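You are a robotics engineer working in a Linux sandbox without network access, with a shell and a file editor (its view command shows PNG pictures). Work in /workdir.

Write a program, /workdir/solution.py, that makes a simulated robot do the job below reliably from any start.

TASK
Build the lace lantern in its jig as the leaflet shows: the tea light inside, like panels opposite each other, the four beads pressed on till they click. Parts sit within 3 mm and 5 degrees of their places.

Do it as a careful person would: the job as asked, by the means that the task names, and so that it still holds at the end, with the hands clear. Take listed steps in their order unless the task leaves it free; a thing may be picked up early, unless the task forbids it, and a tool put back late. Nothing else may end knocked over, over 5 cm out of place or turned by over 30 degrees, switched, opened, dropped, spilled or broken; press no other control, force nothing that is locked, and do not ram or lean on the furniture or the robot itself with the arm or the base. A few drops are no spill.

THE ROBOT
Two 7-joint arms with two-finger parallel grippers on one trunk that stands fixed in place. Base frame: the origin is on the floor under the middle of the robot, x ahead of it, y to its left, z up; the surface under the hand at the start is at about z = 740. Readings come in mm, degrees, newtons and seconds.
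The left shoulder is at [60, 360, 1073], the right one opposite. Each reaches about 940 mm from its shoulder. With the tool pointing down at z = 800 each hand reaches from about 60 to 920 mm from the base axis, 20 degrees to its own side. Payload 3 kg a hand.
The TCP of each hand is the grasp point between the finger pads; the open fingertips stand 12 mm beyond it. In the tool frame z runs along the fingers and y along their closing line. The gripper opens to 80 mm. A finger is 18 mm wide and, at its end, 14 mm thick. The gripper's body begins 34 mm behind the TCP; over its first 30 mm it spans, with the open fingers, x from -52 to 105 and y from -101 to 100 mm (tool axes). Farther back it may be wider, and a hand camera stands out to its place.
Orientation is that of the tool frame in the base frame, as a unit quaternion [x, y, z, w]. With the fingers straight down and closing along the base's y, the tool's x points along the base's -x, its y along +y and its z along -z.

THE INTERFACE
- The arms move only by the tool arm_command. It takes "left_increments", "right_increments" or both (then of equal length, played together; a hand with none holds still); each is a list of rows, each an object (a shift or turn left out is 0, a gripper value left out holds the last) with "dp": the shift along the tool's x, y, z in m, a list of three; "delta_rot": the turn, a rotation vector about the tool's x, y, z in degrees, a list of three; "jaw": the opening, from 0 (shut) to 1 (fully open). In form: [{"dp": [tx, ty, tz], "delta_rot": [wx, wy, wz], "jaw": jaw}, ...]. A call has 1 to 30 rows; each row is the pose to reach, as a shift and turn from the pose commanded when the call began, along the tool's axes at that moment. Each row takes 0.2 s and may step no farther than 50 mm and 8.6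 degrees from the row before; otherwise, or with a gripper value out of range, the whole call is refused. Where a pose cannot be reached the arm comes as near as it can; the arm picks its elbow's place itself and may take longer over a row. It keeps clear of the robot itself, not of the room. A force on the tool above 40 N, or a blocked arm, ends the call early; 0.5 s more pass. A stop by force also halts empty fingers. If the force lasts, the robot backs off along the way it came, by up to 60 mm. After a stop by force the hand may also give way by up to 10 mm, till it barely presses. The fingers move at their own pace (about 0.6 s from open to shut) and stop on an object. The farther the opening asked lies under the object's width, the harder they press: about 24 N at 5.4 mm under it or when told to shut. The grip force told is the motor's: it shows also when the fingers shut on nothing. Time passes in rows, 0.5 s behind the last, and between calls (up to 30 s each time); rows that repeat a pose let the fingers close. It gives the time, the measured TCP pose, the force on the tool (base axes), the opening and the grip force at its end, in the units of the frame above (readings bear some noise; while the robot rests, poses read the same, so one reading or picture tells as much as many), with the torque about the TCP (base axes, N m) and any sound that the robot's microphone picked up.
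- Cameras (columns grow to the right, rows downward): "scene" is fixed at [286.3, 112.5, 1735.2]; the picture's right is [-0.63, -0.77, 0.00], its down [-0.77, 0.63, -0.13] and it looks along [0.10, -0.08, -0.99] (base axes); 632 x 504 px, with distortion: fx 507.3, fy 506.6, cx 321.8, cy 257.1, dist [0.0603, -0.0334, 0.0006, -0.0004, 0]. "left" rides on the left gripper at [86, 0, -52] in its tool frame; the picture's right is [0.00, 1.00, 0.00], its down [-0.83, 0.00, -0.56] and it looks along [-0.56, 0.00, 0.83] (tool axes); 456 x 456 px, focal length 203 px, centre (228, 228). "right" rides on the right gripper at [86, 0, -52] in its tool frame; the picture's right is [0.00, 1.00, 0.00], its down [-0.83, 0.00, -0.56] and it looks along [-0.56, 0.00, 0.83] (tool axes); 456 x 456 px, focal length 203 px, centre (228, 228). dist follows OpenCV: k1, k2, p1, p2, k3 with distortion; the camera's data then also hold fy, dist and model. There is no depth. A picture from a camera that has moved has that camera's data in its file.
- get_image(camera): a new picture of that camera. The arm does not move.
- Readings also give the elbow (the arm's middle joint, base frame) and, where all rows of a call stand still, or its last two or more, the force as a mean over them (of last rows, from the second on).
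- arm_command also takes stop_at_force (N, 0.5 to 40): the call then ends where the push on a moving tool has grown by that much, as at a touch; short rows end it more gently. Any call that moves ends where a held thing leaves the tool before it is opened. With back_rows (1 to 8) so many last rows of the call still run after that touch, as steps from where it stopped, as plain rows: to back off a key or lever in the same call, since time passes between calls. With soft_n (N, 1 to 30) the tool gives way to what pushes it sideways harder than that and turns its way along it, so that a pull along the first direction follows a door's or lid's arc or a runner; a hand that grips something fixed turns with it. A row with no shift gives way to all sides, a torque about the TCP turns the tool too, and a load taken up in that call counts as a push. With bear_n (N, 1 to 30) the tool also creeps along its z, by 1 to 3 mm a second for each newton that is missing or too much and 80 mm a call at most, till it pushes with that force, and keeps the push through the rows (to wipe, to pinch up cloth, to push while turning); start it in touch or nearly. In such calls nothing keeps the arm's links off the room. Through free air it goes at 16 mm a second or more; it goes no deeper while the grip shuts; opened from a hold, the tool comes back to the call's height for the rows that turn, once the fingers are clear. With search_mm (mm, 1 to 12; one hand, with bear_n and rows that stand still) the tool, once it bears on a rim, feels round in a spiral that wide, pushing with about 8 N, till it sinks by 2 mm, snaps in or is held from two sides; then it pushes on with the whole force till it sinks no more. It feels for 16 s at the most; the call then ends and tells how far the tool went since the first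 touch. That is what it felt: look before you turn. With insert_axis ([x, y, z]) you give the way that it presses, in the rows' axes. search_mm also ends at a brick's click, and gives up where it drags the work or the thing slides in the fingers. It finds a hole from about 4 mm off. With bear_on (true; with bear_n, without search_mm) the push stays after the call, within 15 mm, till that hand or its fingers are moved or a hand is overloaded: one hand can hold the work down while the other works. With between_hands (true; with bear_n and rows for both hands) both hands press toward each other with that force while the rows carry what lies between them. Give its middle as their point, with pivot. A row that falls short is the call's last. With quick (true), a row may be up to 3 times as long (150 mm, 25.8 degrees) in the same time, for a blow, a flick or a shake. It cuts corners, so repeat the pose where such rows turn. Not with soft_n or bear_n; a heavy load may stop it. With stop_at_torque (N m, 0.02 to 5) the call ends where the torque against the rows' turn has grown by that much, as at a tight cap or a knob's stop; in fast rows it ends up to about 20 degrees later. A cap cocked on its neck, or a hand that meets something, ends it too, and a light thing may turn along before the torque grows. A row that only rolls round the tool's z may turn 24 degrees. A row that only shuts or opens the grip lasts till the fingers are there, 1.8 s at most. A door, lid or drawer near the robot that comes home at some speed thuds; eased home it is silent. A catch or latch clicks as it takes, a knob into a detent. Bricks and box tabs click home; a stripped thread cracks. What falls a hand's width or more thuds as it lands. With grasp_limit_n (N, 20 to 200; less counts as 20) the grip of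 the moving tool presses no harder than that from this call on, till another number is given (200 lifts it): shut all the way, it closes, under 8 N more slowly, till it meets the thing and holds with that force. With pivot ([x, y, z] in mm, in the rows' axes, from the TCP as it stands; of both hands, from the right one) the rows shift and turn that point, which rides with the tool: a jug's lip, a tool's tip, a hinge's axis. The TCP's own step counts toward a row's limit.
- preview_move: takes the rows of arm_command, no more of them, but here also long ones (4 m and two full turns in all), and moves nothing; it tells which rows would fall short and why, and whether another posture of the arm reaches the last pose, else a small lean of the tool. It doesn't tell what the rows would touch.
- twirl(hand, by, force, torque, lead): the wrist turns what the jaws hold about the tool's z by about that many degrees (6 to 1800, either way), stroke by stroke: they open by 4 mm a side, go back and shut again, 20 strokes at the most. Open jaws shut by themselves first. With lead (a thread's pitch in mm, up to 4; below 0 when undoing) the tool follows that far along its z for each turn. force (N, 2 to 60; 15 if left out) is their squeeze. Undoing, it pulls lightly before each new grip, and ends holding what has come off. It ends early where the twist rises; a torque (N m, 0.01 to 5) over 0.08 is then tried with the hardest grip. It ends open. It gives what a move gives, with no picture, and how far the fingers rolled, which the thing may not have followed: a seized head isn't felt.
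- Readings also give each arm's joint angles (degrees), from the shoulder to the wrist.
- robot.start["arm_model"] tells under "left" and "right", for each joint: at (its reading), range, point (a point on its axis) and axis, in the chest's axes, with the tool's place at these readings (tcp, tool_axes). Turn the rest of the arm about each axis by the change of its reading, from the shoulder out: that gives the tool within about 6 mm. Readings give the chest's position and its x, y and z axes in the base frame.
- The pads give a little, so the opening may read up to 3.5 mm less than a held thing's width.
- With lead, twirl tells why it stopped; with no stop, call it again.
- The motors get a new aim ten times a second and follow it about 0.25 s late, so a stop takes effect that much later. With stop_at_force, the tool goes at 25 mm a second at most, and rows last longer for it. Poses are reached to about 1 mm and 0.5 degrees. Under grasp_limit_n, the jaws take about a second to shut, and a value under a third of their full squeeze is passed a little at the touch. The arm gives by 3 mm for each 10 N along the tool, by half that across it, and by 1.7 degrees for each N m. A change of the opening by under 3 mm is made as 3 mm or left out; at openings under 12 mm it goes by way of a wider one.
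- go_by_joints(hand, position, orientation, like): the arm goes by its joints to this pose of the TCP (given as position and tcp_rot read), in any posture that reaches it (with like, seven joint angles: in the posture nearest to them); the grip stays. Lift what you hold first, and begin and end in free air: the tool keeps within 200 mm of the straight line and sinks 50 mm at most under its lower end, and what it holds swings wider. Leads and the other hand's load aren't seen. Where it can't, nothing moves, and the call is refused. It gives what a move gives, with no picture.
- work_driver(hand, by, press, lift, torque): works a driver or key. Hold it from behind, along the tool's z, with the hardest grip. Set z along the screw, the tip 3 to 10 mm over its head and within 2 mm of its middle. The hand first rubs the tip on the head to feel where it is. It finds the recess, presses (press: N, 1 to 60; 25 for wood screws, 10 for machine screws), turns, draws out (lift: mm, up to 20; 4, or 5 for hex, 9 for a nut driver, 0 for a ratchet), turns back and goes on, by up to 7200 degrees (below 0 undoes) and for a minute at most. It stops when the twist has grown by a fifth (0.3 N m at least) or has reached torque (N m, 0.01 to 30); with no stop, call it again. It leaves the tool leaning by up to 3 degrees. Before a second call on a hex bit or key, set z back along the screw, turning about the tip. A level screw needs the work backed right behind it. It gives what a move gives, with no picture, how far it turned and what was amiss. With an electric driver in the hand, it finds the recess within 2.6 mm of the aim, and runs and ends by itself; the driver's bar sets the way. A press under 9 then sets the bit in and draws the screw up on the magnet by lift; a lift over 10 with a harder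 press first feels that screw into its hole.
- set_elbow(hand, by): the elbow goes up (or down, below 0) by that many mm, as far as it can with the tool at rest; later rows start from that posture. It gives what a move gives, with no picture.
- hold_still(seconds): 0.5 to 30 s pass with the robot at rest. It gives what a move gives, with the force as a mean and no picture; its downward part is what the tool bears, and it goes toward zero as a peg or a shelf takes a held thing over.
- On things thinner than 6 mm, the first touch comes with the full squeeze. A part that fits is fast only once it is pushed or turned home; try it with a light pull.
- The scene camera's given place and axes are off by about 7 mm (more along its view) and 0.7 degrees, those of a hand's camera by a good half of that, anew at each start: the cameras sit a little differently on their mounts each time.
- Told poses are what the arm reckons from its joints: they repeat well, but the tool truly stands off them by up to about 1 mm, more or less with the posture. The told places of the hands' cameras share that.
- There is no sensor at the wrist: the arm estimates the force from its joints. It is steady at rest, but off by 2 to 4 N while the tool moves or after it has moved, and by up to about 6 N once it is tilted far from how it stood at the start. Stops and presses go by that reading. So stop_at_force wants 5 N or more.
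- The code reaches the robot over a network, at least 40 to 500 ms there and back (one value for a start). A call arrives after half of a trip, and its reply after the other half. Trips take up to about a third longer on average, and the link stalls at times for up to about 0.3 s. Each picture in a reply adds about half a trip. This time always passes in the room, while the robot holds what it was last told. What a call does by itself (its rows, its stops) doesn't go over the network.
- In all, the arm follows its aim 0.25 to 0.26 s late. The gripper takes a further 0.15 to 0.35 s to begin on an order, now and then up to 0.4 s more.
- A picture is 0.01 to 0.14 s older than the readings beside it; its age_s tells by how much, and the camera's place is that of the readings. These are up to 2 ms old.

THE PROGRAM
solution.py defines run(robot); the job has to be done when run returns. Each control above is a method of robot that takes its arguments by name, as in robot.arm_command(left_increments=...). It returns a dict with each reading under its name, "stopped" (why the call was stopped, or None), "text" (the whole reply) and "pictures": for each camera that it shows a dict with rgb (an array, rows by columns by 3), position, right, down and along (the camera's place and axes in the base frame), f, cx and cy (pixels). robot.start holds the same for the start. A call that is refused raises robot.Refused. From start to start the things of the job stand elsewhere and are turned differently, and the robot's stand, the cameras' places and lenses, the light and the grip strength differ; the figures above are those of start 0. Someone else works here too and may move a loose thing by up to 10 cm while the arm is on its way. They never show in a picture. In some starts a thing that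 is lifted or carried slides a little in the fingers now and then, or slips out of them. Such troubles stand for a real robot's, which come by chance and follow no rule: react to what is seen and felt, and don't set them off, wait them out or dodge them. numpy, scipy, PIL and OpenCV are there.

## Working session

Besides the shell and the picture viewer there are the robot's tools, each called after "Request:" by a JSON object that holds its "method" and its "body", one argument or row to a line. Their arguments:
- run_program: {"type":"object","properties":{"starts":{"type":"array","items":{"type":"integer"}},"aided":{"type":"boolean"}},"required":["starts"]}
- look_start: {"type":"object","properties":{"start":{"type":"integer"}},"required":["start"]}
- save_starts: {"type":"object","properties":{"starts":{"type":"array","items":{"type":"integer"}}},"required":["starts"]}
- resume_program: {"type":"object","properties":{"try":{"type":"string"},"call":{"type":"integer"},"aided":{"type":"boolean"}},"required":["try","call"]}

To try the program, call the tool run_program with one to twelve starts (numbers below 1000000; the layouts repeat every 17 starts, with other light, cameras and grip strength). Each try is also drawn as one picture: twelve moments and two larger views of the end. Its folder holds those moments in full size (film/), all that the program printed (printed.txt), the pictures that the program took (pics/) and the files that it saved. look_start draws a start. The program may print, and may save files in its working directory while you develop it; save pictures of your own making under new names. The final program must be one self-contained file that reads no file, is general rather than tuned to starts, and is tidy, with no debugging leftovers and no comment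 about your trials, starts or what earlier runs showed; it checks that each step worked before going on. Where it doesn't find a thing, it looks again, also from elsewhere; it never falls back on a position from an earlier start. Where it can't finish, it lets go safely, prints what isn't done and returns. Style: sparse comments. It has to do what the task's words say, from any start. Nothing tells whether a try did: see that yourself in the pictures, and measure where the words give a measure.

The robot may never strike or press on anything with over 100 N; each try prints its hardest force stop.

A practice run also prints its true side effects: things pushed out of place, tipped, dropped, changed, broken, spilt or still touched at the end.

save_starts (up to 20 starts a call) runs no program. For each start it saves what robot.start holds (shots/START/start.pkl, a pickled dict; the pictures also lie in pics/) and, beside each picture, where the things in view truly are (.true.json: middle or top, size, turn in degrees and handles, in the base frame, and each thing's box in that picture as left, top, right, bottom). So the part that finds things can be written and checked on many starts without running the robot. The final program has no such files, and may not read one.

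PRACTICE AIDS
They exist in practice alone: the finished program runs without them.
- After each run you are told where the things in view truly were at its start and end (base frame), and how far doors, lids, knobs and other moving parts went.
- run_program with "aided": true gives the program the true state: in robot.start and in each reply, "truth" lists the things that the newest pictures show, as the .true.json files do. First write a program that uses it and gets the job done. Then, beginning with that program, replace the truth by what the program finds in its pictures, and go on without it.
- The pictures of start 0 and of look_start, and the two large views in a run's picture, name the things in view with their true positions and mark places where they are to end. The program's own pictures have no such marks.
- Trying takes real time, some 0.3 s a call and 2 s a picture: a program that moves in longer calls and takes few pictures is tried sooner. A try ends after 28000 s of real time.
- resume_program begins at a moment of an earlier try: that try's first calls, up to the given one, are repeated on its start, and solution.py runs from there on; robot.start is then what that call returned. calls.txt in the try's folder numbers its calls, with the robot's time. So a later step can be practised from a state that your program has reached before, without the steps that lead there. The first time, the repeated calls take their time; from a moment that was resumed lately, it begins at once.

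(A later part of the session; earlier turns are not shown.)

```bash
cd /workdir && cat src/c_find.py src/d_arm.py
```

```text
# Finding things

def refine(shape, pose, views, boxes, shift, tilted=False):
    """The best pose, with its score, within some mm of the given one; unless tilted, on the same support."""
    turn = np.degrees(shift / norm((placed(pose, shape.points) - placed(pose, shape.middle))[:, :2], axis=1).max())
    yaw = 0 if shape.round and pose[2, 2] > 0.99 else turn
    spread = np.array([shift, shift, shift * tilted, turn * tilted, turn * tilted, yaw])
    best = sorted(views, key=lambda view: -outline_evidence(shape, pose[None], view, 2)[1, 0])[:6]
    pose = climb(shape, pose, best, spread, np.geomspace(max(shift, 1.5), 1.0, 5 + 3 * tilted))
    pose = fit(shape, pose, best, boxes, [1, 1, 0.2 + tilted, 0.5 + 2 * tilted, 0.5 + 2 * tilted, 0.01 + yaw / 3])
    return distinct_score(shape, pose[None], views, 1.2)[0], pose


def ground(points, mat):
    """The height of the mat or the table under the points."""
    return np.where(np.abs(placed(inv(grown(mat, 4)), points)[..., :2]).max(-1) < 1, MAT_Z, TABLE_Z)


def likeliest(shape, poses, views, count):
    if len(poses) <= count:
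        return poses
    return poses[np.argsort(outline_score(shape, poses, views, 0.6 * shape.step, 0.3))[-count:]]


def tinted(shape, points, views):
    """Which sets of points have the shape's colour."""
    colour, least = colour_score(shape.colours[0], points, views), 0.45 if shape.colours[0] == 'pale' else 0.27
    return colour > max(least, (least + 0.15) * colour.max(initial=0) * (points.shape[1] > 1))


def headings(shape, rest):
    """The yaws worth trying for a shape that turns about its first core point."""
    reach = norm((placed(rest, shape.points) - placed(rest, shape.core[0]))[:, :2], axis=1).max()
    return np.arange(0, 360 / len(shape.turns) if abs(rest[2, 2]) > 0.99 else 360, np.degrees(1.5 * shape.step / reach))


def resting_poses(shape, rest, views, area, mat):
    """The likeliest poses on a grid over the area, with the shape in one rest on the mat or the table."""
    pivot = placed(rest, shape.core[0])
    spots = grid(np.arange(*area[:2], shape.step), np.arange(*area[2:], shape.step), [pivot[2]])
    spots[:, 2] += ground(spots, mat)
    spots = spots[tinted(shape, spots[:, None], views)]
    poses = twist(np.c_[spots, 0 * spots]) @ at(*-pivot) @ rest
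    if shape.radius < 15:
        poses = likeliest(shape, poses, views, 3000)
        poses = poses[np.argsort(distinct_score(shape, poses, views, 0.6 * shape.step, 0.3))[-500:]]
    turns = np.array([inv(rest) @ at(*pivot, yaw) @ at(*-pivot) @ rest for yaw in headings(shape, rest)])
    poses = (poses[:, None] @ turns).reshape(-1, 4, 4)
    poses[:, 2, 3] = rest[2, 3] + ground(placed(poses, shape.middle[None])[:, 0], mat)
    return likeliest(shape, poses[tinted(shape, placed(poses, shape.core), views)], views, 1500)


class Relief:
    """The height of the table and the things on it, by the millimetre."""

    def __init__(self, boxes):
        self.heights, corners = np.full((1600, 1600), TABLE_Z, np.float32), placed(boxes, grid(*[(-1, 1)] * 3))
        for points in corners[np.argsort(corners[..., 2].max(1))]:
            cv2.fillConvexPoly(self.heights, cv2.convexHull(np.int32(points[:, 1::-1] + 800.5)), points[:, 2].max())

    def under(self, spots, offsets=np.zeros(3)):
        """The height under each of the offsets from each spot."""
        cells = [np.int32(np.round(points[..., 0]) * 1600 + np.round(points[..., 1])) for points in (spots + 800, offsets)]
        return self.heights.take(np.add.outer(*cells))


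def fallen_poses(shape, tilts, views, area, relief):
    """The likeliest poses on a grid over the area, with the shape come to rest on whatever is there."""
    spots = grid(np.arange(*area[:2], shape.step), np.arange(*area[2:], shape.step), [0])
    spots[:, 2] = relief.under(spots)
    spots = spots[np.any([tinted(shape, spots[:, None] + lift * UP, views) for lift in np.arange(2, 2 * shape.radius, 8)], 0)]
    poses = [NOTHING]
    for yaw in headings(shape, tilts[0]):
        turned = at(yaw=yaw) @ tilts @ at(*-shape.core[0])
        filling = placed(turned, shape.filling)
        lifts = (relief.under(spots, filling) - np.float32(filling[..., 2])).max(-1)
        middles = lifts + placed(turned, shape.middle[None])[:, 0, 2]
        for tilt in np.argsort(middles, 1).T[:2]:
            shifts = np.c_[spots[:, :2], lifts[np.arange(len(spots)), tilt], 0 * spots]
            poses.append((twist(shifts) @ turned[tilt])[shifts[:, 2] < 160])
    poses = np.concatenate(poses)
    return likeliest(shape, poses[tinted(shape, placed(poses, shape.core), views)], views, 1500)


def fits_in(shape, pose, boxes):
    heart = pose @ at(*shape.core[0]) @ column(0.1, -0.1, 0.1)
    return clearance((pose @ shape.solid)[None], boxes)[0] > -3 and clearance(heart[None, None], boxes)[0] > 2


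def search(shape, poses, views, boxes, count=1, tilted=False):
    """The best scores and poses of so many shapes, starting from the given poses."""
    poses = poses[clearance(poses[:, None] @ shape.solid, boxes, 0.0) > -shape.step]
    scores = distinct_score(shape, poses, views, 0.6 * shape.step)
    middles = placed(poses, shape.middle[None])[:, 0]
    tried, found = [], []
    while len(tried) < 3 + 6 * count and scores.max(initial=0) > (0.6 * found[count - 1][0] if len(found) >= count else 0.05):
        best = np.argmax(scores)
        alike = (poses[:, :3, 2] @ poses[best, :3, 2] > 0.8) & (norm(middles - middles[best], axis=1) < 2 * shape.step)
        scores[alike] = 0
        tried.append(refine(shape, poses[best], views, boxes, 0.7 * shape.step, tilted))
        found = []
        for score, pose in sorted(tried, key=lambda entry: -entry[0]):
            if fits_in(shape, pose, np.concatenate([boxes] + [other @ shape.boxes for _, other in found])):
                found.append((score, pose))
        for score, pose in found:
            scores[(norm(middles - placed(pose, shape.middle), axis=1) < 3 * shape.step) & (scores < 0.7 * score)] = 0
    return found[:count]


def find_mat(views):
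    """The mat under the kit, as a box."""
    xs, ys = np.arange(-300.0, 250, 2), np.arange(-480.0, 480, 3)
    blue = colour_score('blue', grid(xs, ys, [MAT_Z])[:, None], views).reshape(len(xs), -1) > 0.4
    xs, ys = xs[blue.sum(1) > 60], ys[blue.sum(0) > 60]
    return box(xs.min() + 1, xs.max() - 1, ys.min() + 1, ys.max() - 1, TABLE_Z, MAT_Z)


def agreement(points, views, blur):
    """For each set of points, how well the pictures agree on the detail there."""
    total, squares = 0, 0
    for view in views:
        detail = np.tanh(3.3 * sum(cv2.split(view.logs(blur) - view.logs(4 * blur))))
        local = view.local(points)
        pixels = view.pixels(local)
        values = (sample(detail, pixels) * view.sees(local, pixels)).reshape(len(points), -1)
        total, squares = total + values, squares + values ** 2
    return (total ** 2).sum(1) / (squares.sum(1) + 1)


def find_leaflet(views):
    """The leaning sheet behind the kit, as a box behind the plane on which the pictures agree best."""
    sheet = grid([0], np.linspace(-150, 150, 45), np.linspace(20, 160, 20))
    best = np.array([180.0, 0.0, 31.0])
    for blur, steps in ((3.0, grid(range(-60, 61, 6), range(-15, 16, 3), [-4, 0, 4])),
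                        (1.5, grid(*[range(-3, 4)] * 3) * [2, 1, 1.5]), (1.0, grid(*[range(-2, 3)] * 3) * [1, 0.5, 0.7])):
        planes = np.array([at(x, 0, TABLE_Z, yaw, lean) for x, yaw, lean in best + steps])
        best = best + steps[np.argmax(agreement(placed(planes, sheet), views, blur))]
    plane, columns = at(best[0], 0, TABLE_Z, best[1], best[2]), np.arange(-450.0, 451, 3)
    points = placed(plane, grid([0], columns, np.linspace(15, 250, 60))).reshape(len(columns), -1, 3)
    gains = np.convolve(np.clip(agreement(points, views, 1.0), 0, 3), np.ones(140), 'same')
    return plane @ at(y=columns[np.argmax(gains)]) @ box(0, 60, -235, 235, -40, 305)


def changed_places(before, after, kit, boxes, vacated):
    """Where two pictures of the fixed camera differ, other than at the vacated boxes; the biggest change first."""
    old, new = (cv2.GaussianBlur(np.log(picture['rgb'] + np.float32(10)), (0, 0), 1.0) for picture in (before, after))
    change = np.abs(new - old - np.median(new - old, (0, 1))).max(2)
    mask = cv2.morphologyEx(np.uint8(change > 0.13), cv2.MORPH_OPEN, np.ones((3, 3)))
    if not len(rows):
        return []
    lens = np.array([[after['f'], 0, after['cx']], [0, after.get('fy', after['f']), after['cy']], [0, 0, 1]])
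    slopes = cv2.undistortPoints(np.c_[columns, rows][:, None] + 0.5, lens, np.array(after.get('dist', [0.0] * 5)))[:, 0]
    eye = placed(inv(kit), after['position'])
    rays = np.c_[slopes, np.ones(len(rows))] @ np.array([after['right'], after['down'], after['along']]) @ kit[:3, :3]
    points = eye + rays * np.minimum(first_hit(eye, rays, boxes), 1e4)[:, None]
    mask[rows, columns] = np.isinf(first_hit(eye, rays, vacated)) & (np.abs(points) < (330, 500, 150)).all(1)
    count, labels = cv2.connectedComponents(cv2.dilate(mask, np.ones((5, 5))))
    blobs = [(labels * mask)[rows, columns] == k for k in range(1, count)]
    return [np.median(points[blob], 0) for blob in sorted(blobs, key=lambda blob: -change[rows, columns][blob].sum()) if blob.sum() > 8]


# The arms

# The joint angles that keep an arm from folding up or flipping its wrist, and the limits of the room it may use.
COMFORT = np.array([[-90, 110], [-55, 90], [-60, 60], [20, 170], [-115, 115], [-25, 170], [-203, 113]])
WALLS = np.array([at(yaw=turn) @ box(-900, 900, 640, 740, -700, 900) for turn in (0, 180)])
BERTH = 50.0


class Setback(Exception):
    """A step did not work; the job looks again and makes another attempt."""


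class Refusal(Setback):
    """The robot would not make a move."""


class Linkage:
    """An arm's joints, from the model that the robot gives; poses are in the base frame."""

    def __init__(self, readings, name):
        model = readings['arm_model'][name]
        self.zero, self.limits, self.points, self.axes = (np.array(model[key]) for key in ('at', 'range', 'point', 'axis'))
        self.chest, self.tool = at(*readings['chest position']), at(*model['tcp'])
        self.chest[:3, :3], self.tool[:3, :3] = np.transpose(readings['chest axes']), np.transpose(model['tool_axes'])
        self.limbs = np.array([self.limb(self.points[1]), self.limb(self.points[4])])
        self.seeds = grid(range(-20, 81, 20), (-25, 5, 35), [0], (90, 120, 150), (-70, 0, 70), (25, 60, 95), range(-195, 106, 50))
        self.seeded = KDTree(self.features(self.tools(self.seeds)))

    def limb(self, end):
        """A box from the elbow to the shoulder or the wrist."""
        elbow, along, across = at(*self.points[3]), unit(end - self.points[3]), self.axes[3]
        elbow[:3, :3] = np.c_[np.cross(across, along), across, along]
        return elbow @ column(75, -60, norm(end - self.points[3]) + 40)

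    @staticmethod
    def features(poses):
        return (poses[:, :3] * [150, 150, 300, 1]).reshape(-1, 12)

    def frames(self, joints):
        """For rows of joint angles, how each link has moved."""
        turns = (joints - self.zero)[..., None] * self.axes
        steps = twist(np.concatenate([0 * turns, turns], -1))
        steps[..., :3, 3] = self.points - (steps[..., :3, :3] @ self.points[..., None])[..., 0]
        return np.stack(list(itertools.accumulate([self.chest, *steps.swapaxes(0, 1)], np.matmul))[1:], 1)

    def tools(self, joints):
        return self.frames(joints)[:, -1] @ self.tool

    def solve(self, poses, near=None):
        """Joint angles for each pose, with the elbow up or as in the near ones; NaN where there are none."""
        joints = self.seeds[self.seeded.query(self.features(poses))[1]] if near is None else near + np.zeros((len(poses), 7))
        stiffness = np.array([0, 0, 1, 0, 0.03, 0, 0]) * (near is None)
        for damping in np.geomspace(10, 0.02, 10):
            frames = self.frames(joints)
            tools, turned = frames[:, -1] @ self.tool, frames[..., :3, :3]
            axes = (turned @ self.axes[..., None])[..., 0]
            levers = tools[:, None, :3, 3] - (turned @ self.points[..., None])[..., 0] - frames[..., :3, 3]
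            slopes = np.concatenate([np.radians(np.cross(axes, levers)), 4 * axes], -1)
            turn = Rotation.from_matrix(poses[:, :3, :3] @ tools[:, :3, :3].swapaxes(1, 2))
            error = np.c_[(poses - tools)[:, :3, 3], 4 * turn.as_rotvec(degrees=True)]
            step = np.linalg.solve(slopes @ slopes.swapaxes(1, 2) + damping * np.diag(stiffness + 0.2),
                                   slopes @ error[..., None] - (damping * stiffness * joints)[..., None])
            joints = np.clip(joints + np.clip(step[..., 0], -25, 25), *COMFORT.T)
        return np.where(norm(error, axis=1, keepdims=True) < 2, joints, np.nan)


class Arm:
    def __init__(self, robot, readings, name, side):
        self.robot, self.readings, self.name, self.side = robot, readings, name, side
        self.linkage, self.home = Linkage(readings, name), tool_pose((-20, 400 * side, 340), -90 * side)
        self.kit = at(550, 0, SURFACE_HEIGHT - TABLE_Z)
        self.mount, self.offset, self.birch = np.eye(4), np.zeros(3), np.float32([0.03, -0.09])
        self.load = self.grip = self.origin = None
        self.snapped = self.dropped = False
        self.bounds, self.mishaps = WALLS, []

    @property
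    def told(self):
        pose = at(*self.readings[self.name + '_position'])
        pose[:3, :3] = Rotation.from_quat(self.readings[self.name + '_tcp_rot']).as_matrix()
        return pose

    @property
    def pose(self):
        return inv(self.kit) @ self.told

    @property
    def opening(self):
        return self.readings[self.name + '_gripper_width']

    @property
    def joints(self):
        return np.array(self.readings[self.name + '_joint angles'])

    def postures(self, poses, near=None):
        return self.linkage.solve(self.kit @ poses, near) if len(poses) else np.zeros((0, 7))

    def bodies(self, joints, opening=80):
        """The limbs, the hand and its load, with room for it to slide down, at rows of joint angles."""
        frames = inv(self.kit) @ self.linkage.frames(joints)
        hand = np.r_[hand_boxes(opening), [box(-9, 9, -1 - opening / 2, 1 + opening / 2, -34, 12)]]
        if self.load:
            load = grown(self.grip @ self.load.shape.boxes, 5)
            hand = np.r_[hand, load, at(*-20 * self.pose[2, :3]) @ load]
        return np.concatenate([frames[:, 2:4] @ self.linkage.limbs, frames[:, 6:] @ self.linkage.tool @ hand], 1)

    def strain(self, poses, headroom=0):
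        """How awkward each pose is for the arm; infinite if it cannot get there, or not so far straight up from there."""
        joints = self.postures(poses)
        reached, costs = np.flatnonzero(np.isfinite(joints[:, 0])), np.full(len(poses), np.inf)
        if not len(reached):
            return costs
        poses, joints = poses[reached], joints[reached]
        above = self.postures(at(z=headroom) @ poses, joints) if headroom else joints
        share = np.abs(joints - self.linkage.limits.mean(1)) / np.ptp(self.linkage.limits, axis=1) * 2
        effort = 2 * (share ** 10).sum(1) + share[:, 6] + np.abs(joints[:, :5]) @ [1 / 40, 0, 1 / 15, 0, 1 / 150]
        effort += np.maximum(20 - joints[:, 5], 0) / 20 + np.maximum(above[:, 3] - 162, 0) / 4
        effort += np.maximum(-self.side * poses[:, 1, 3] - 60, 0) / 40
        for mishap in self.mishaps:
            effort += 3 * (norm(Linkage.features(poses - mishap), axis=1) < 70)
        usable = (np.abs(above - joints).max(1) < 50) & (clearance(self.bodies(joints), self.bounds, BERTH) == BERTH)
        costs[reached[usable]] = effort[usable]
        return costs

    def path(self, *stops, step=45.0, turn=5.8):
        """Poses that ease along straight lines through the stops."""
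        poses, start = [], self.pose
        for end in stops:
            change = untwist(inv(start) @ end)
            count = int(np.ceil(1.25 * max(norm(change[:3]) / step, norm(change[3:]) / turn, 0.1)))
            shares = np.arange(1, count + 1) / count
            poses += list(start @ twist(np.outer(shares - 0.04 * np.sin(2 * np.pi * shares), change))) + [end]
            start = end
        return poses

    def rows(self, poses, origin, jaw=None):
        changes = [untwist(inv(origin) @ pose) for pose in poses]
        grip = {} if jaw is None else {'jaw': float(np.clip(jaw / 80, 0, 1))}
        return {self.name + '_increments': [dict(dp=list(c[:3] / 1000), delta_rot=list(c[3:]), **grip) for c in changes]}

    def command(self, control, **arguments):
        """Calls one of the robot's controls; tells whether something stopped it."""
        try:
            self.readings.update(control(**arguments))
        except self.robot.Refused as refusal:
            log('REFUSED', self.name, refusal, self.joints.round(), np.round(arguments.get('like', 0)))  #dbg
            raise Refusal(f'a move was refused: {refusal}') from None
        stopped = self.readings['stopped']
        if stopped and 'as was asked' not in stopped: log('STOPPED', self.name, stopped[:110], untwist(self.pose)[:3])  #dbg
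        self.snapped |= 'snap' in self.readings['text'].partition('heard:')[2]
        if self.load and (self.opening < 0.5 or 'left the tool' in (stopped or '')):
            self.dropped = True
            raise Setback('it slipped out of the fingers')
        return bool(stopped)

    def play(self, poses, jaw=None, **options):
        """Runs through the poses; tells whether something stopped the tool."""
        origin = self.pose
        for k in range(0, len(poses), 30):
            if self.command(self.robot.arm_command, **self.rows(poses[k:k + 30], origin, jaw), **options):
                return True
            origin = poses[k:k + 30][-1]
        return False

    def go(self, *stops, **pace):
        """A straight move through free air."""
        for _ in range(2):
            if self.play(self.path(*stops, **pace)):
                raise Setback('the arm was stopped on its way')
            if apart(stops[-1], self.pose) < 3:
                return
            stops = stops[-1:]
        log('SHORT', self.name, self.joints.round(), self.readings['text'].partition('out of reach')[2][:170])  #dbg
        raise Refusal('the arm fell short')

    def swing(self, pose, joints):
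        """Goes by the joints, in legs that keep the tool near a straight line."""
        places = self.linkage.tools(np.linspace(self.joints, joints, 13))[:, :3, 3]
        bulge = norm(places - np.linspace(places[0], places[-1], 13), axis=1).max()
        legs = np.linspace(self.joints, joints, 2 + int(np.sqrt(bulge / 50)))[1:]
        for told, like in zip([*self.linkage.tools(legs)[:-1], self.kit @ pose], legs):
            if self.command(self.robot.go_by_joints, hand=self.name, position=list(told[:3, 3]), like=list(like),
                            orientation=list(Rotation.from_matrix(told[:3, :3]).as_quat())):
                raise Setback('the arm was stopped on its way')

    def reaches(self, pose):
        return 'fall short' not in self.robot.preview_move(**self.rows([pose], self.pose))['text']

    def shifts(self, *offsets, **options):
        """Runs through these offsets from where the tool stands, without turning it."""
        return self.play([at(*offset) @ self.pose for offset in offsets], **options)

    def lift(self, height, step=15):
        self.go(at(z=height) @ self.pose, step=step)

    def lower(self, depth, force, step=1.5):
        return self.shifts(*np.linspace(0, -depth, int(depth / step) + 2)[1:, None] * UP, stop_at_force=force)

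    def feel_in(self):
        """Feels round for a hole under the held part."""
        self.play([self.pose] * 3, bear_n=6, search_mm=3, insert_axis=list(-self.pose[2, :3]))

    def settle(self, tip, target, across, along):
        """Brings a point that rides with the tool to its target within these tolerances, arriving from above."""
        for gain in (0.8, 0.6, 0.5, 0.4, 0.4):
            error = target - placed(self.pose, tip)
            if norm(error[:2]) < across and abs(error[2]) < along:
                break
            self.shifts(*[gain * error + lift * UP for lift in (2, 2, 1, 0)])

    def set_jaw(self, opening):
        self.load, self.dropped = None, False
        self.play([self.pose], opening)


Stop = collections.namedtuple('Stop', 'cost pose joints')


class Router:
    """Finds an arm's way: straight up, across by the joints, and straight down."""

    def __init__(self, arm, idle, obstacles, opening):
        self.arm, self.obstacles, self.opening, self.known = arm, obstacles, opening, {}
        self.bounds = np.r_[WALLS, idle.bodies(idle.joints[None], idle.opening)[0]]
        self.berth = clearance(arm.bodies(arm.joints[None], opening), self.bounds, BERTH)[0] - 3

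    def room(self, joints):
        """For rows of joint angles, whether the arm is clear of the walls and the other arm, and of all things."""
        bodies = self.arm.bodies(joints, self.opening)
        within = clearance(bodies, self.bounds, BERTH) > self.berth
        return within, within & (clearance(bodies, self.obstacles) > 15)

    def ladder(self, pose, joints):
        """The stops in free air that a straight move joins to a pose."""
        heights = np.array([0, 20, 40, 60, 80, 105, 130, 160, 200, 240])
        poses = raised(pose, heights)
        rungs = np.r_[[joints], self.arm.postures(poses[1:], joints)]
        within, free = self.room(np.nan_to_num(rungs))
        smooth = np.cumprod(np.r_[True, np.abs(np.diff(rungs, axis=0)).max(1) < 30] & within)
        return [Stop(heights[k] / 20, poses[k], rungs[k]) for k in np.flatnonzero(smooth & free)]

    def stopovers(self):
        places = grid([-60, -130], [60, 190, 320], [220, 310]) * [1, self.arm.side, 1]
        poses = np.array([tool_pose(place, yaw * self.arm.side) for place in places for yaw in (-100, -20)])
        return [Stop(15, pose, joints) for pose, joints in zip(poses, self.arm.postures(poses)) if np.isfinite(joints[0])]

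    def joins(self, first, last):
        key = (*first.joints, *last.joints)
            count = 12 + int(np.abs(first.joints - last.joints).max() / 3)
            self.known[key] = self.room(np.linspace(first.joints, last.joints, count))[1].all()

    def find(self, end, whim):
        """The stops of the shortest clear way to a pose; with a whim, of some other."""
        joints = self.arm.postures(end[None])[0]
        ups, overs = self.ladder(self.arm.pose, self.arm.joints), [] if np.isnan(joints[0]) else self.ladder(end, joints)
        ways = [*itertools.product(ups, overs), *itertools.product(ups, self.stopovers(), overs)]
        costs = [sum(stop.cost for stop in way) + np.abs(np.diff([stop.joints for stop in way], axis=0)).max(1).sum() / 30
                 for way in ways]
        for k in np.argsort(costs + 20 * whim * np.random.default_rng().random(len(ways))):
            if all(map(self.joins, ways[k], ways[k][1:])):
                return ways[k]
        log('NO WAY', self.arm.name, self.arm.joints.round(), untwist(end)[:3], joints.round(), len(ups), len(overs), self.berth)  #dbg
        raise Setback('there is no clear way')
```

```bash
cd /workdir && cat src/e_kit.py
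```

```text
# The kit

class Kind:
    """A kind of part: how it is held, how deep it goes into its seat, how it comes and how it may land.

    Contacts are where the pads take it, and holds are where on the pads, as the tool's x and z; the best come first.
    """

    def __init__(self, name, count, width, depth, contacts, holds, rests, falls, spares, least=0.28):
        self.name, self.count, self.width, self.depth, self.least = name, count, width, depth, least
        self.shape, self.opening, self.falls = SHAPES[name], max(width + 11, 14), falls
        self.rests, self.spares = ([self.resting(pose) for pose in poses] for poses in (rests, spares))
        grips = [(tool_pose(contact, 0, lean) @ at(-x, 0, -z), 0.4 * (j + k))
                 for (j, contact), (k, (x, z)) in itertools.product(enumerate(contacts), enumerate(holds))
                 for lean in range(-100, 101, 10)]
        poses, costs = map(np.array, zip(*grips))
        free = clearance(poses[:, None] @ hand_boxes(width + 10), self.shape.boxes) > 2.5
        self.grips, self.costs = self.shape.turns[:, None] @ poses[free], costs[free]

    def resting(self, pose):
        """The pose moved so that its height is that of the part's lowest point."""
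        return at(z=pose[2, 3] - placed(pose, self.shape.points)[:, 2].min()) @ pose


def tipped(*angles):
    return [at(pitch=angle) for angle in angles]


def propped(pose, angles=(), ways=(0, 90, 180, 270)):
    """A pose and the ways in which it may be tilted by what it lies on."""
    return np.array([pose] + [at(yaw=way, pitch=angle) @ at(yaw=-way) @ pose for angle in angles for way in ways])


CORNER_HOLDS = [(-4.5, 8.5), (4.5, 8.5)]
SLOPES = (6, 12, 20, 30, 42, 56, 72)
PANEL = dict(count=2, width=2, depth=POST_TOP, contacts=[(0, 0, 82.5)], holds=[(0, 3.5), (0, 6.5)], rests=tipped(0), spares=[],
             falls=[propped(at(roll=90), SLOPES, range(0, 360, 45))])
KINDS = {kind.name: kind for kind in (
    Kind('post', count=4, width=16, depth=12, contacts=[(0, 0, 80), (0, 0, 88), (0, 0, 60)], holds=[(0, 6), (0, 10)] + CORNER_HOLDS,
         rests=[at(z=2)], spares=tipped(90), falls=[propped(at(pitch=90), SLOPES, (0, 180)), propped(at())]),
    Kind('pink panel', **PANEL),
    Kind('teal panel', **PANEL),
    Kind('roof', count=1, width=16, depth=6, contacts=[(0, 0, 39)], holds=[(0, 3), (0, 6)] + CORNER_HOLDS,
         rests=tipped(0), spares=tipped(0), falls=[propped(at(), SLOPES[:5]), propped(at(pitch=122), SLOPES[1:4:2])]),
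    Kind('frame', count=1, width=27, depth=17, contacts=[(0, 40.5, 4)], holds=[(0, 2), (0, 5), (0, 9)],
         rests=[at(z=8)], spares=tipped(0), falls=[propped(at(), SLOPES, range(0, 360, 45))]),
    Kind('tea light', count=1, width=38, depth=5, contacts=[(0, 0, 12)], holds=[(0, 7), (0, 9)],
         rests=tipped(0), spares=tipped(0), falls=[propped(at(), SLOPES[1:4]), propped(at(pitch=90)), propped(at(pitch=136))]),
    Kind('bead', count=4, width=16, depth=9, contacts=[(0, 0, 8), (0, 0, 11)], holds=[(0, 5.5), (0, 8.5)] + CORNER_HOLDS,
         rests=tipped(0, 90), spares=tipped(0, 10, 20, 90), falls=[propped(at()), propped(at(pitch=90))], least=0.24))}

# The leaflet's steps: each part's kind and its seat.
STEPS = ([('tea light', at(z=-5))] + [('post', at(x, y)) for x, y in CORNERS]
         + [('pink panel', at(x, 0, 0, 90)) for x in (SOCKET, -SOCKET)]
         + [('teal panel', at(0, y)) for y in (SOCKET, -SOCKET)] + [('frame', at(z=POST_TOP))]
         + [('bead', at(x, y, FRAME_TOP)) for x, y in CORNERS] + [('roof', at(z=FRAME_TOP - 6))])
WALLING, TOPPING = ('post', 'pink panel', 'teal panel', 'frame'), ('bead', 'roof')
WORK_AREA = (-235, 200, -420, 420)
FAINT, CLEAR = 0.15, 0.35


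class Part:
    """A part where it was last seen, and how well; seat is set once it is built in."""

    def __init__(self, name, pose, score=1.0, seat=None):
        self.name, self.shape, self.pose, self.score, self.seat = name, SHAPES[name], pose, score, seat
        self.sure, self.hemmed = score > (0.5 if name == 'bead' else CLEAR) and pose[2, 2] > 0.99, None

    @property
    def middle(self):
        return placed(self.pose, self.shape.middle)

    @property
    def in_the_way(self):
        return clearance((self.pose @ self.shape.boxes)[None], column(60, MAT_Z, 150)[None])[0] < 0


def misfit(shape, pose, seat):
    """The seat turned the way that is nearest to the pose, and how far the pose is off it in mm and degrees."""
    options = seat @ shape.turns
    seat = options[np.argmax((options[:, :3, :3] * pose[:3, :3]).sum((1, 2)))]
    if shape.round:
        seat = seat @ at(yaw=untwist(inv(seat) @ pose)[5])
    return seat, norm(placed(pose, shape.middle) - placed(seat, shape.middle)), norm(untwist(inv(seat) @ pose)[3:])


def around(point, reach):
    return point[0] - reach, point[0] + reach, point[1] - reach, point[1] + reach


class Table:
    """What is known to be on the table."""

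    def __init__(self):
        self.base = Part('base', np.eye(4), seat=np.eye(4))
        self.parts = [self.base]
        self.fixtures = [at(yaw=90 * k) @ box(61, 68, -42, 42, MAT_Z, -6) for k in range(4)]
        self.mat = box(-600, 600, -900, 900, TABLE_Z, MAT_Z)
        self.lost, self.ghosts = {}, []

    def things(self, *without):
        return np.concatenate([self.fixtures, [at(z=-1) @ self.mat]]
                              + [part.pose @ part.shape.boxes for part in self.parts if part not in without])

    def obstacles(self, *without):
        return np.r_[self.things(*without), [self.mat, box(-600, 600, -900, 900, -100, TABLE_Z)]]

    def loose(self, name):
        return [part for part in self.parts if part.name == name and part.seat is None]

    def seated(self, name, near, within):
        return [part for part in self.parts if part.name == name and part.seat is not None
                and norm(part.seat[:2, 3] - near[:2, 3]) < within]

    def forget(self, part):
        if part in self.parts:
            self.parts.remove(part)
        self.lost[part.name] = part

    def spot(self, name, views, area, count=1, fallen=False, hints=()):
        """New parts of a kind that the pictures show in an area, or at the hinted poses."""
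        kind, shape = KINDS[name], SHAPES[name]
        if count < 1 or not views:
            return []
        boxes = np.concatenate([self.things()] + [ghost.pose @ shape.boxes for ghost in self.ghosts if ghost.name == name])
        for view in views:
            view.block(boxes)
        poses = np.concatenate([resting_poses(shape, rest, views, area, self.mat) for rest in kind.rests])
        found = search(shape, poses, views, boxes, count) + [refine(shape, pose, views, boxes, 2) for pose in hints]
        if fallen:
            relief = Relief(self.obstacles())
            poses = np.concatenate([fallen_poses(shape, tilts, views, area, relief) for tilts in kind.falls])
            found += [(score - 0.03, pose) for score, pose in search(shape, poses, views, boxes, count, tilted=True)]
        found.sort(key=lambda entry: -entry[0])
        log('spot', name, *[(score, untwist(pose)) for score, pose in found])  #dbg
        return [Part(name, pose, score) for score, pose in found[:count] if score > FAINT]

    def follow(self, part, views, shift):
        boxes = self.things(part)
        for view in views:
            view.block(boxes)
        return refine(part.shape, part.pose, views, boxes, shift)

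    def survey(self, views):
        for view in views:
            view.block(NOTHING)
        self.fixtures.append(find_leaflet(views))
        self.mat = find_mat(views)
        for names in (('post', 'teal panel', 'pink panel', 'roof', 'frame'), KINDS):
            for name in names:
                self.parts += self.spot(name, views, WORK_AREA, KINDS[name].count - len(self.loose(name)))
            self.parts[1:] = [Part(part.name, *self.follow(part, views, 2)[::-1]) for part in self.parts[1:]]
            if names is not KINDS:
                self.parts = [part for part in self.parts if part.sure]
        self.note_holders()

    def note_holders(self):
        """Adds the stand and the rails that the parts came in to the obstacles."""
        posts, frames, pinks, teals = ([part.pose for part in self.loose(name) if part.sure]
                                       for name in ('post', 'frame', 'pink panel', 'teal panel'))
        if posts:
            (x0, y0), (x1, y1) = np.min(posts, 0)[:2, 3] - 11, np.max(posts, 0)[:2, 3] + 11
            self.fixtures.append(box(x0, x1, y0, y1, MAT_Z, -4.5))
        self.fixtures += [pose @ box(-31, 31, y - 4, y + 4, 0, 17) for pose in pinks + teals for y in (-6.5, 6.5)]
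        self.fixtures += [at(*pose[:3, 3]) @ box(-42, 42, y - 6, y + 6, -8, -0.5) for pose in frames for y in (-40, 40)]

    def check(self, part, views):
        """Measures a part that should be in its seat, and gives its score."""
        boxes, foot = self.things(part), at(*part.seat[:3, 3])
        for view in views:
            view.block(boxes)
        seat, twirl = misfit(part.shape, part.pose, part.seat)[0], 0.01 if part.shape.round else 1.0
        play, tilt = (0.25, 0.8) if part.name == 'post' else (0.7, 0.3)
        pose = climb(part.shape, seat, views, [play, play, 0, tilt, tilt, twirl], (1.6, 1.2, 0.9), foot)
        part.pose = fit(part.shape, pose, views, boxes, [play, play, 0.5, tilt, tilt, twirl], foot)
        score = outline_score(part.shape, part.pose[None], views, 1.2)[0]
        log('  check', part.name, score, untwist(inv(foot) @ part.pose @ inv(seat) @ foot))  #dbg
        return score

    def goal(self, part, seat, views):
        """The seat as the parts that form it really stand."""
        if part.name in ('tea light', 'post'):
            return seat
        if part.name in ('bead', 'roof'):
            frame = self.seated('frame', seat, 100)[0]
            self.check(frame, views)
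            actual = frame.pose @ inv(misfit(frame.shape, frame.pose, frame.seat)[0]) @ seat
            return at(*(actual - seat)[:2, 3]) @ seat
        posts = self.seated('post', seat, 70 if part.name == 'frame' else 50)
        for post in posts:
            self.check(post, views)
        feet = np.array([post.seat[:2, 3] - seat[:2, 3] for post in posts])
        leans = np.array([placed(post.pose, POST_TOP * UP)[:2] - post.seat[:2, 3] for post in posts])
        yaw = np.degrees((feet[:, 0] * leans[:, 1] - feet[:, 1] * leans[:, 0]).sum() / (feet ** 2).sum())
        return at(*(seat[:3, 3] + [*leans.mean(0), 0]), yaw) @ at(*-seat[:3, 3]) @ seat

    def held_pose(self, part, tool, views):
        """Measures a part in the fingers, where it can slide and swing in the plane of the pads."""
        shape, boxes, twirl = part.shape, self.things(part), 0.01 if part.shape.round else 1.0
        for view in views:
            view.block(boxes)
        kept = fit(shape, part.pose, views, boxes, [0.7, 0.5, 0.7, 0.4, 0.5, twirl], tool, (3, 2.5, 2, 1.5))
        slides = np.arange(-9, min(30, shape.radius), 1.5)[:, None] * -tool[2, :3] * [1, 0, 1]
        swings = twist(grid([0], [0], [0], [0], np.arange(-15, 15.1, 1.5) if shape.radius > 15 else [0], [0]))
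        if shape.radius > 15:
            slides = np.r_[slides, grid(np.arange(-6, 6.1, 1.5), [0], np.arange(-9, 30, 1.5))]
        poses = (tool @ twist(np.c_[slides, 0 * slides])[:, None] @ swings @ inv(tool) @ kept).reshape(-1, 4, 4)
        slid = poses[np.argmax(support(shape, poses, views, 1.2))]
        slid = fit(shape, slid, views, boxes, [1.5, 0.3, 1.5, 0.3, 1.5, twirl], tool, (3, 2.5, 2, 1.5))
        old, new = support(shape, np.array([kept, slid]), views, 1.0)
        log('held', old, untwist(inv(tool) @ kept @ inv(part.pose) @ tool), new, untwist(inv(tool) @ slid @ inv(part.pose) @ tool))  #dbg
        return slid if new > 1.05 * old + 0.02 else kept


# Planning a grasp

Plan = collections.namedtuple('Plan', 'cost part arm opening grasp goal')


def cramp(tools, opening, obstacles):
    """A cost for the hand's lean and for how little room it has to come straight down; infinite where it has none."""
    hand = hand_boxes(opening, 9.0)
    lean = np.degrees(np.arccos(np.clip(-tools[:, 2, 2], -1, 1)))
    gaps = np.where((np.abs(tools[:, 2, 1]) < 0.4) & (lean < 95), 12.0, 0.0)
    for height in (0, 8, 22, 45, 80, 115):
        free = gaps > 3.5
        gap = clearance((at(z=height) @ tools[free])[:, None] @ hand, obstacles, 12.0 if height else 4.0)
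        gaps[free] = np.minimum(gaps[free], gap if height else 12 * (gap > 3.5))
    return np.where(gaps > 3.5, (lean / 25) ** 2 + (12 - gaps) / 4, np.inf)


def easiest(arm, tools, costs):
    """For each grip, the least cost over the part's turns, and the turn that has it."""
    costs = costs.reshape(tools.shape[:2]).copy()
    usable = np.isfinite(costs)
    costs[usable] += arm.strain(tools[usable], 90)
    return costs.min(0), costs.argmin(0)


def best_plan(arms, part, pose, seat, obstacles):
    """The easiest way to take a part from a pose to a seat; its cost is infinite if there is none."""
    kind = KINDS[part.name]
    grasps, ends = pose @ kind.grips, seat @ kind.grips
    wide, narrow = (cramp(grasps.reshape(-1, 4, 4), kind.opening + more, obstacles).reshape(grasps.shape[:2]) for more in (7, 0))
    possible = np.isfinite(narrow).any(0)
    setting = np.full(narrow.shape, np.inf)
    setting[:, possible] = cramp(ends[:, possible].reshape(-1, 4, 4), kind.opening, obstacles).reshape(len(ends), -1)
    options = []
    for arm in arms:
        (first, takes), (last, puts) = easiest(arm, grasps, np.minimum(wide, narrow + 1)), easiest(arm, ends, setting)
        costs = kind.costs + first + last
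        k = np.argmin(costs)
        opening = kind.opening + 7 * (wide < narrow + 1)[takes[k], k]
        options.append(Plan(costs[k], part, arm, opening, grasps[takes[k], k], ends[puts[k], k] @ inv(kind.grips[takes[k], k])))
    return min(options, key=lambda plan: plan.cost)


def grippable(part, pose, obstacles):
    kind = KINDS[part.name]
    return np.isfinite(cramp((pose @ kind.grips).reshape(-1, 4, 4), kind.opening, obstacles)).any()


def hemmed_in(arms, table, part, seat):
    """Whether a part that is needed late will be much harder to get at once the walls stand."""
    rest = table.obstacles(part, *[other for other in table.parts[1:] if other.name not in TOPPING])
    built = np.concatenate([rest] + [pose @ SHAPES[name].boxes for name, pose in STEPS if name not in TOPPING])
    now, later = (best_plan(arms, part, part.pose, seat, boxes).cost for boxes in (rest, built))
    return later >= min(now + 3, 8)


def plan_into_the_open(arms, table, part, seat):
    """The easiest way to put an awkwardly placed part down where there is room round it, if there is one."""
    obstacles, things = table.obstacles(part), table.things(part)
    skews = (0, 20, -20, 40, -40) if part.name == 'bead' and part.pose[2, 2] < 0.5 else (0,)
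    poses = [at(*part.middle, skew) @ at(*-part.middle) @ part.pose for skew in skews]
    pose = next((pose for pose in poses if grippable(part, pose, obstacles)), None)
    if pose is None:
        return None
    spots = grid(np.arange(-150, 80, 20), np.arange(-300, 301, 20), [MAT_Z])
    spots = spots[(ground(1.1 * spots, table.mat) == MAT_Z) & (norm((spots - part.middle)[:, :2], axis=1) > 40)]
    gaps = clearance((twist(np.c_[spots, 0 * spots]) @ column(1, 0, 150))[:, None], things[things[:, 2, 3] > MAT_Z], 100.0)
    spot = spots[np.argmax(gaps - norm(spots - (-150, 0, 0), axis=1) / 8)]
    options, spares = [(np.inf, None)], KINDS[part.name].spares
    for rest in spares if pose is poses[0] else spares[-1:]:
        for yaw in range(0, 360, 45 if rest[2, 2] < 0.99 else 360):
            target = at(*spot, yaw) @ at(*-placed(rest, part.shape.middle)[:2]) @ rest
            plan = best_plan(arms, part, pose, target, obstacles)
            if np.isfinite(plan.cost):
                later = best_plan(arms, part, at(*spot) if rest[2, 2] > 0.9 else target, seat, obstacles).cost
                options.append((plan.cost + 3 * min(later, 20), plan._replace(goal=plan.goal @ inv(pose) @ part.pose)))
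        if len(options) > 1:
            break
    return min(options, key=lambda option: option[0])[1]


def plan_nudge(arms, table, part):
    """The easiest push with the side of a finger after which a part can be gripped: arm, opening, start and end."""
    obstacles, floor, options = table.obstacles(part), ground(part.middle, table.mat), [(np.inf, None)]
    for yaw, length in grid(range(0, 360, 30), (20, 40)):
        way = at(*part.middle[:2], floor, yaw)
        shifts = twist(np.outer(np.linspace(0, length, 6), [*way[:3, 0], 0, 0, 0]))
        gaps = clearance((shifts @ part.pose)[:, None] @ part.shape.solid, table.things(part)[table.things(part)[:, 2, 3] > MAT_Z])
        if (gaps.min() < min(gaps[0], 3) or (ground(placed(shifts[-1] @ part.pose, part.shape.points), table.mat) != floor).any()
                or not grippable(part, shifts[-1] @ part.pose, obstacles)):
            continue
        back = placed(inv(way) @ part.pose, part.shape.points)[:, 0].min() - 9
        for opening in (0, 20, 40, 60):
            aside = opening and opening / 2 + 7
            starts = np.array([way @ tool_pose((back - 5, side * aside, 15), turn) for side in (-1, 1) for turn in (0, 180)])
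            ends = at(*5 * way[:3, 0]) @ shifts[-1] @ starts
            costs = cramp(starts, opening, obstacles) + cramp(ends, opening, obstacles) + length / 20 + opening / 40
            options += [(cost, (arm, opening, start, end)) for arm in arms for cost, start, end in zip(costs + arm.strain(starts, 90), starts, ends)]
    return min(options, key=lambda option: option[0])[1]
```

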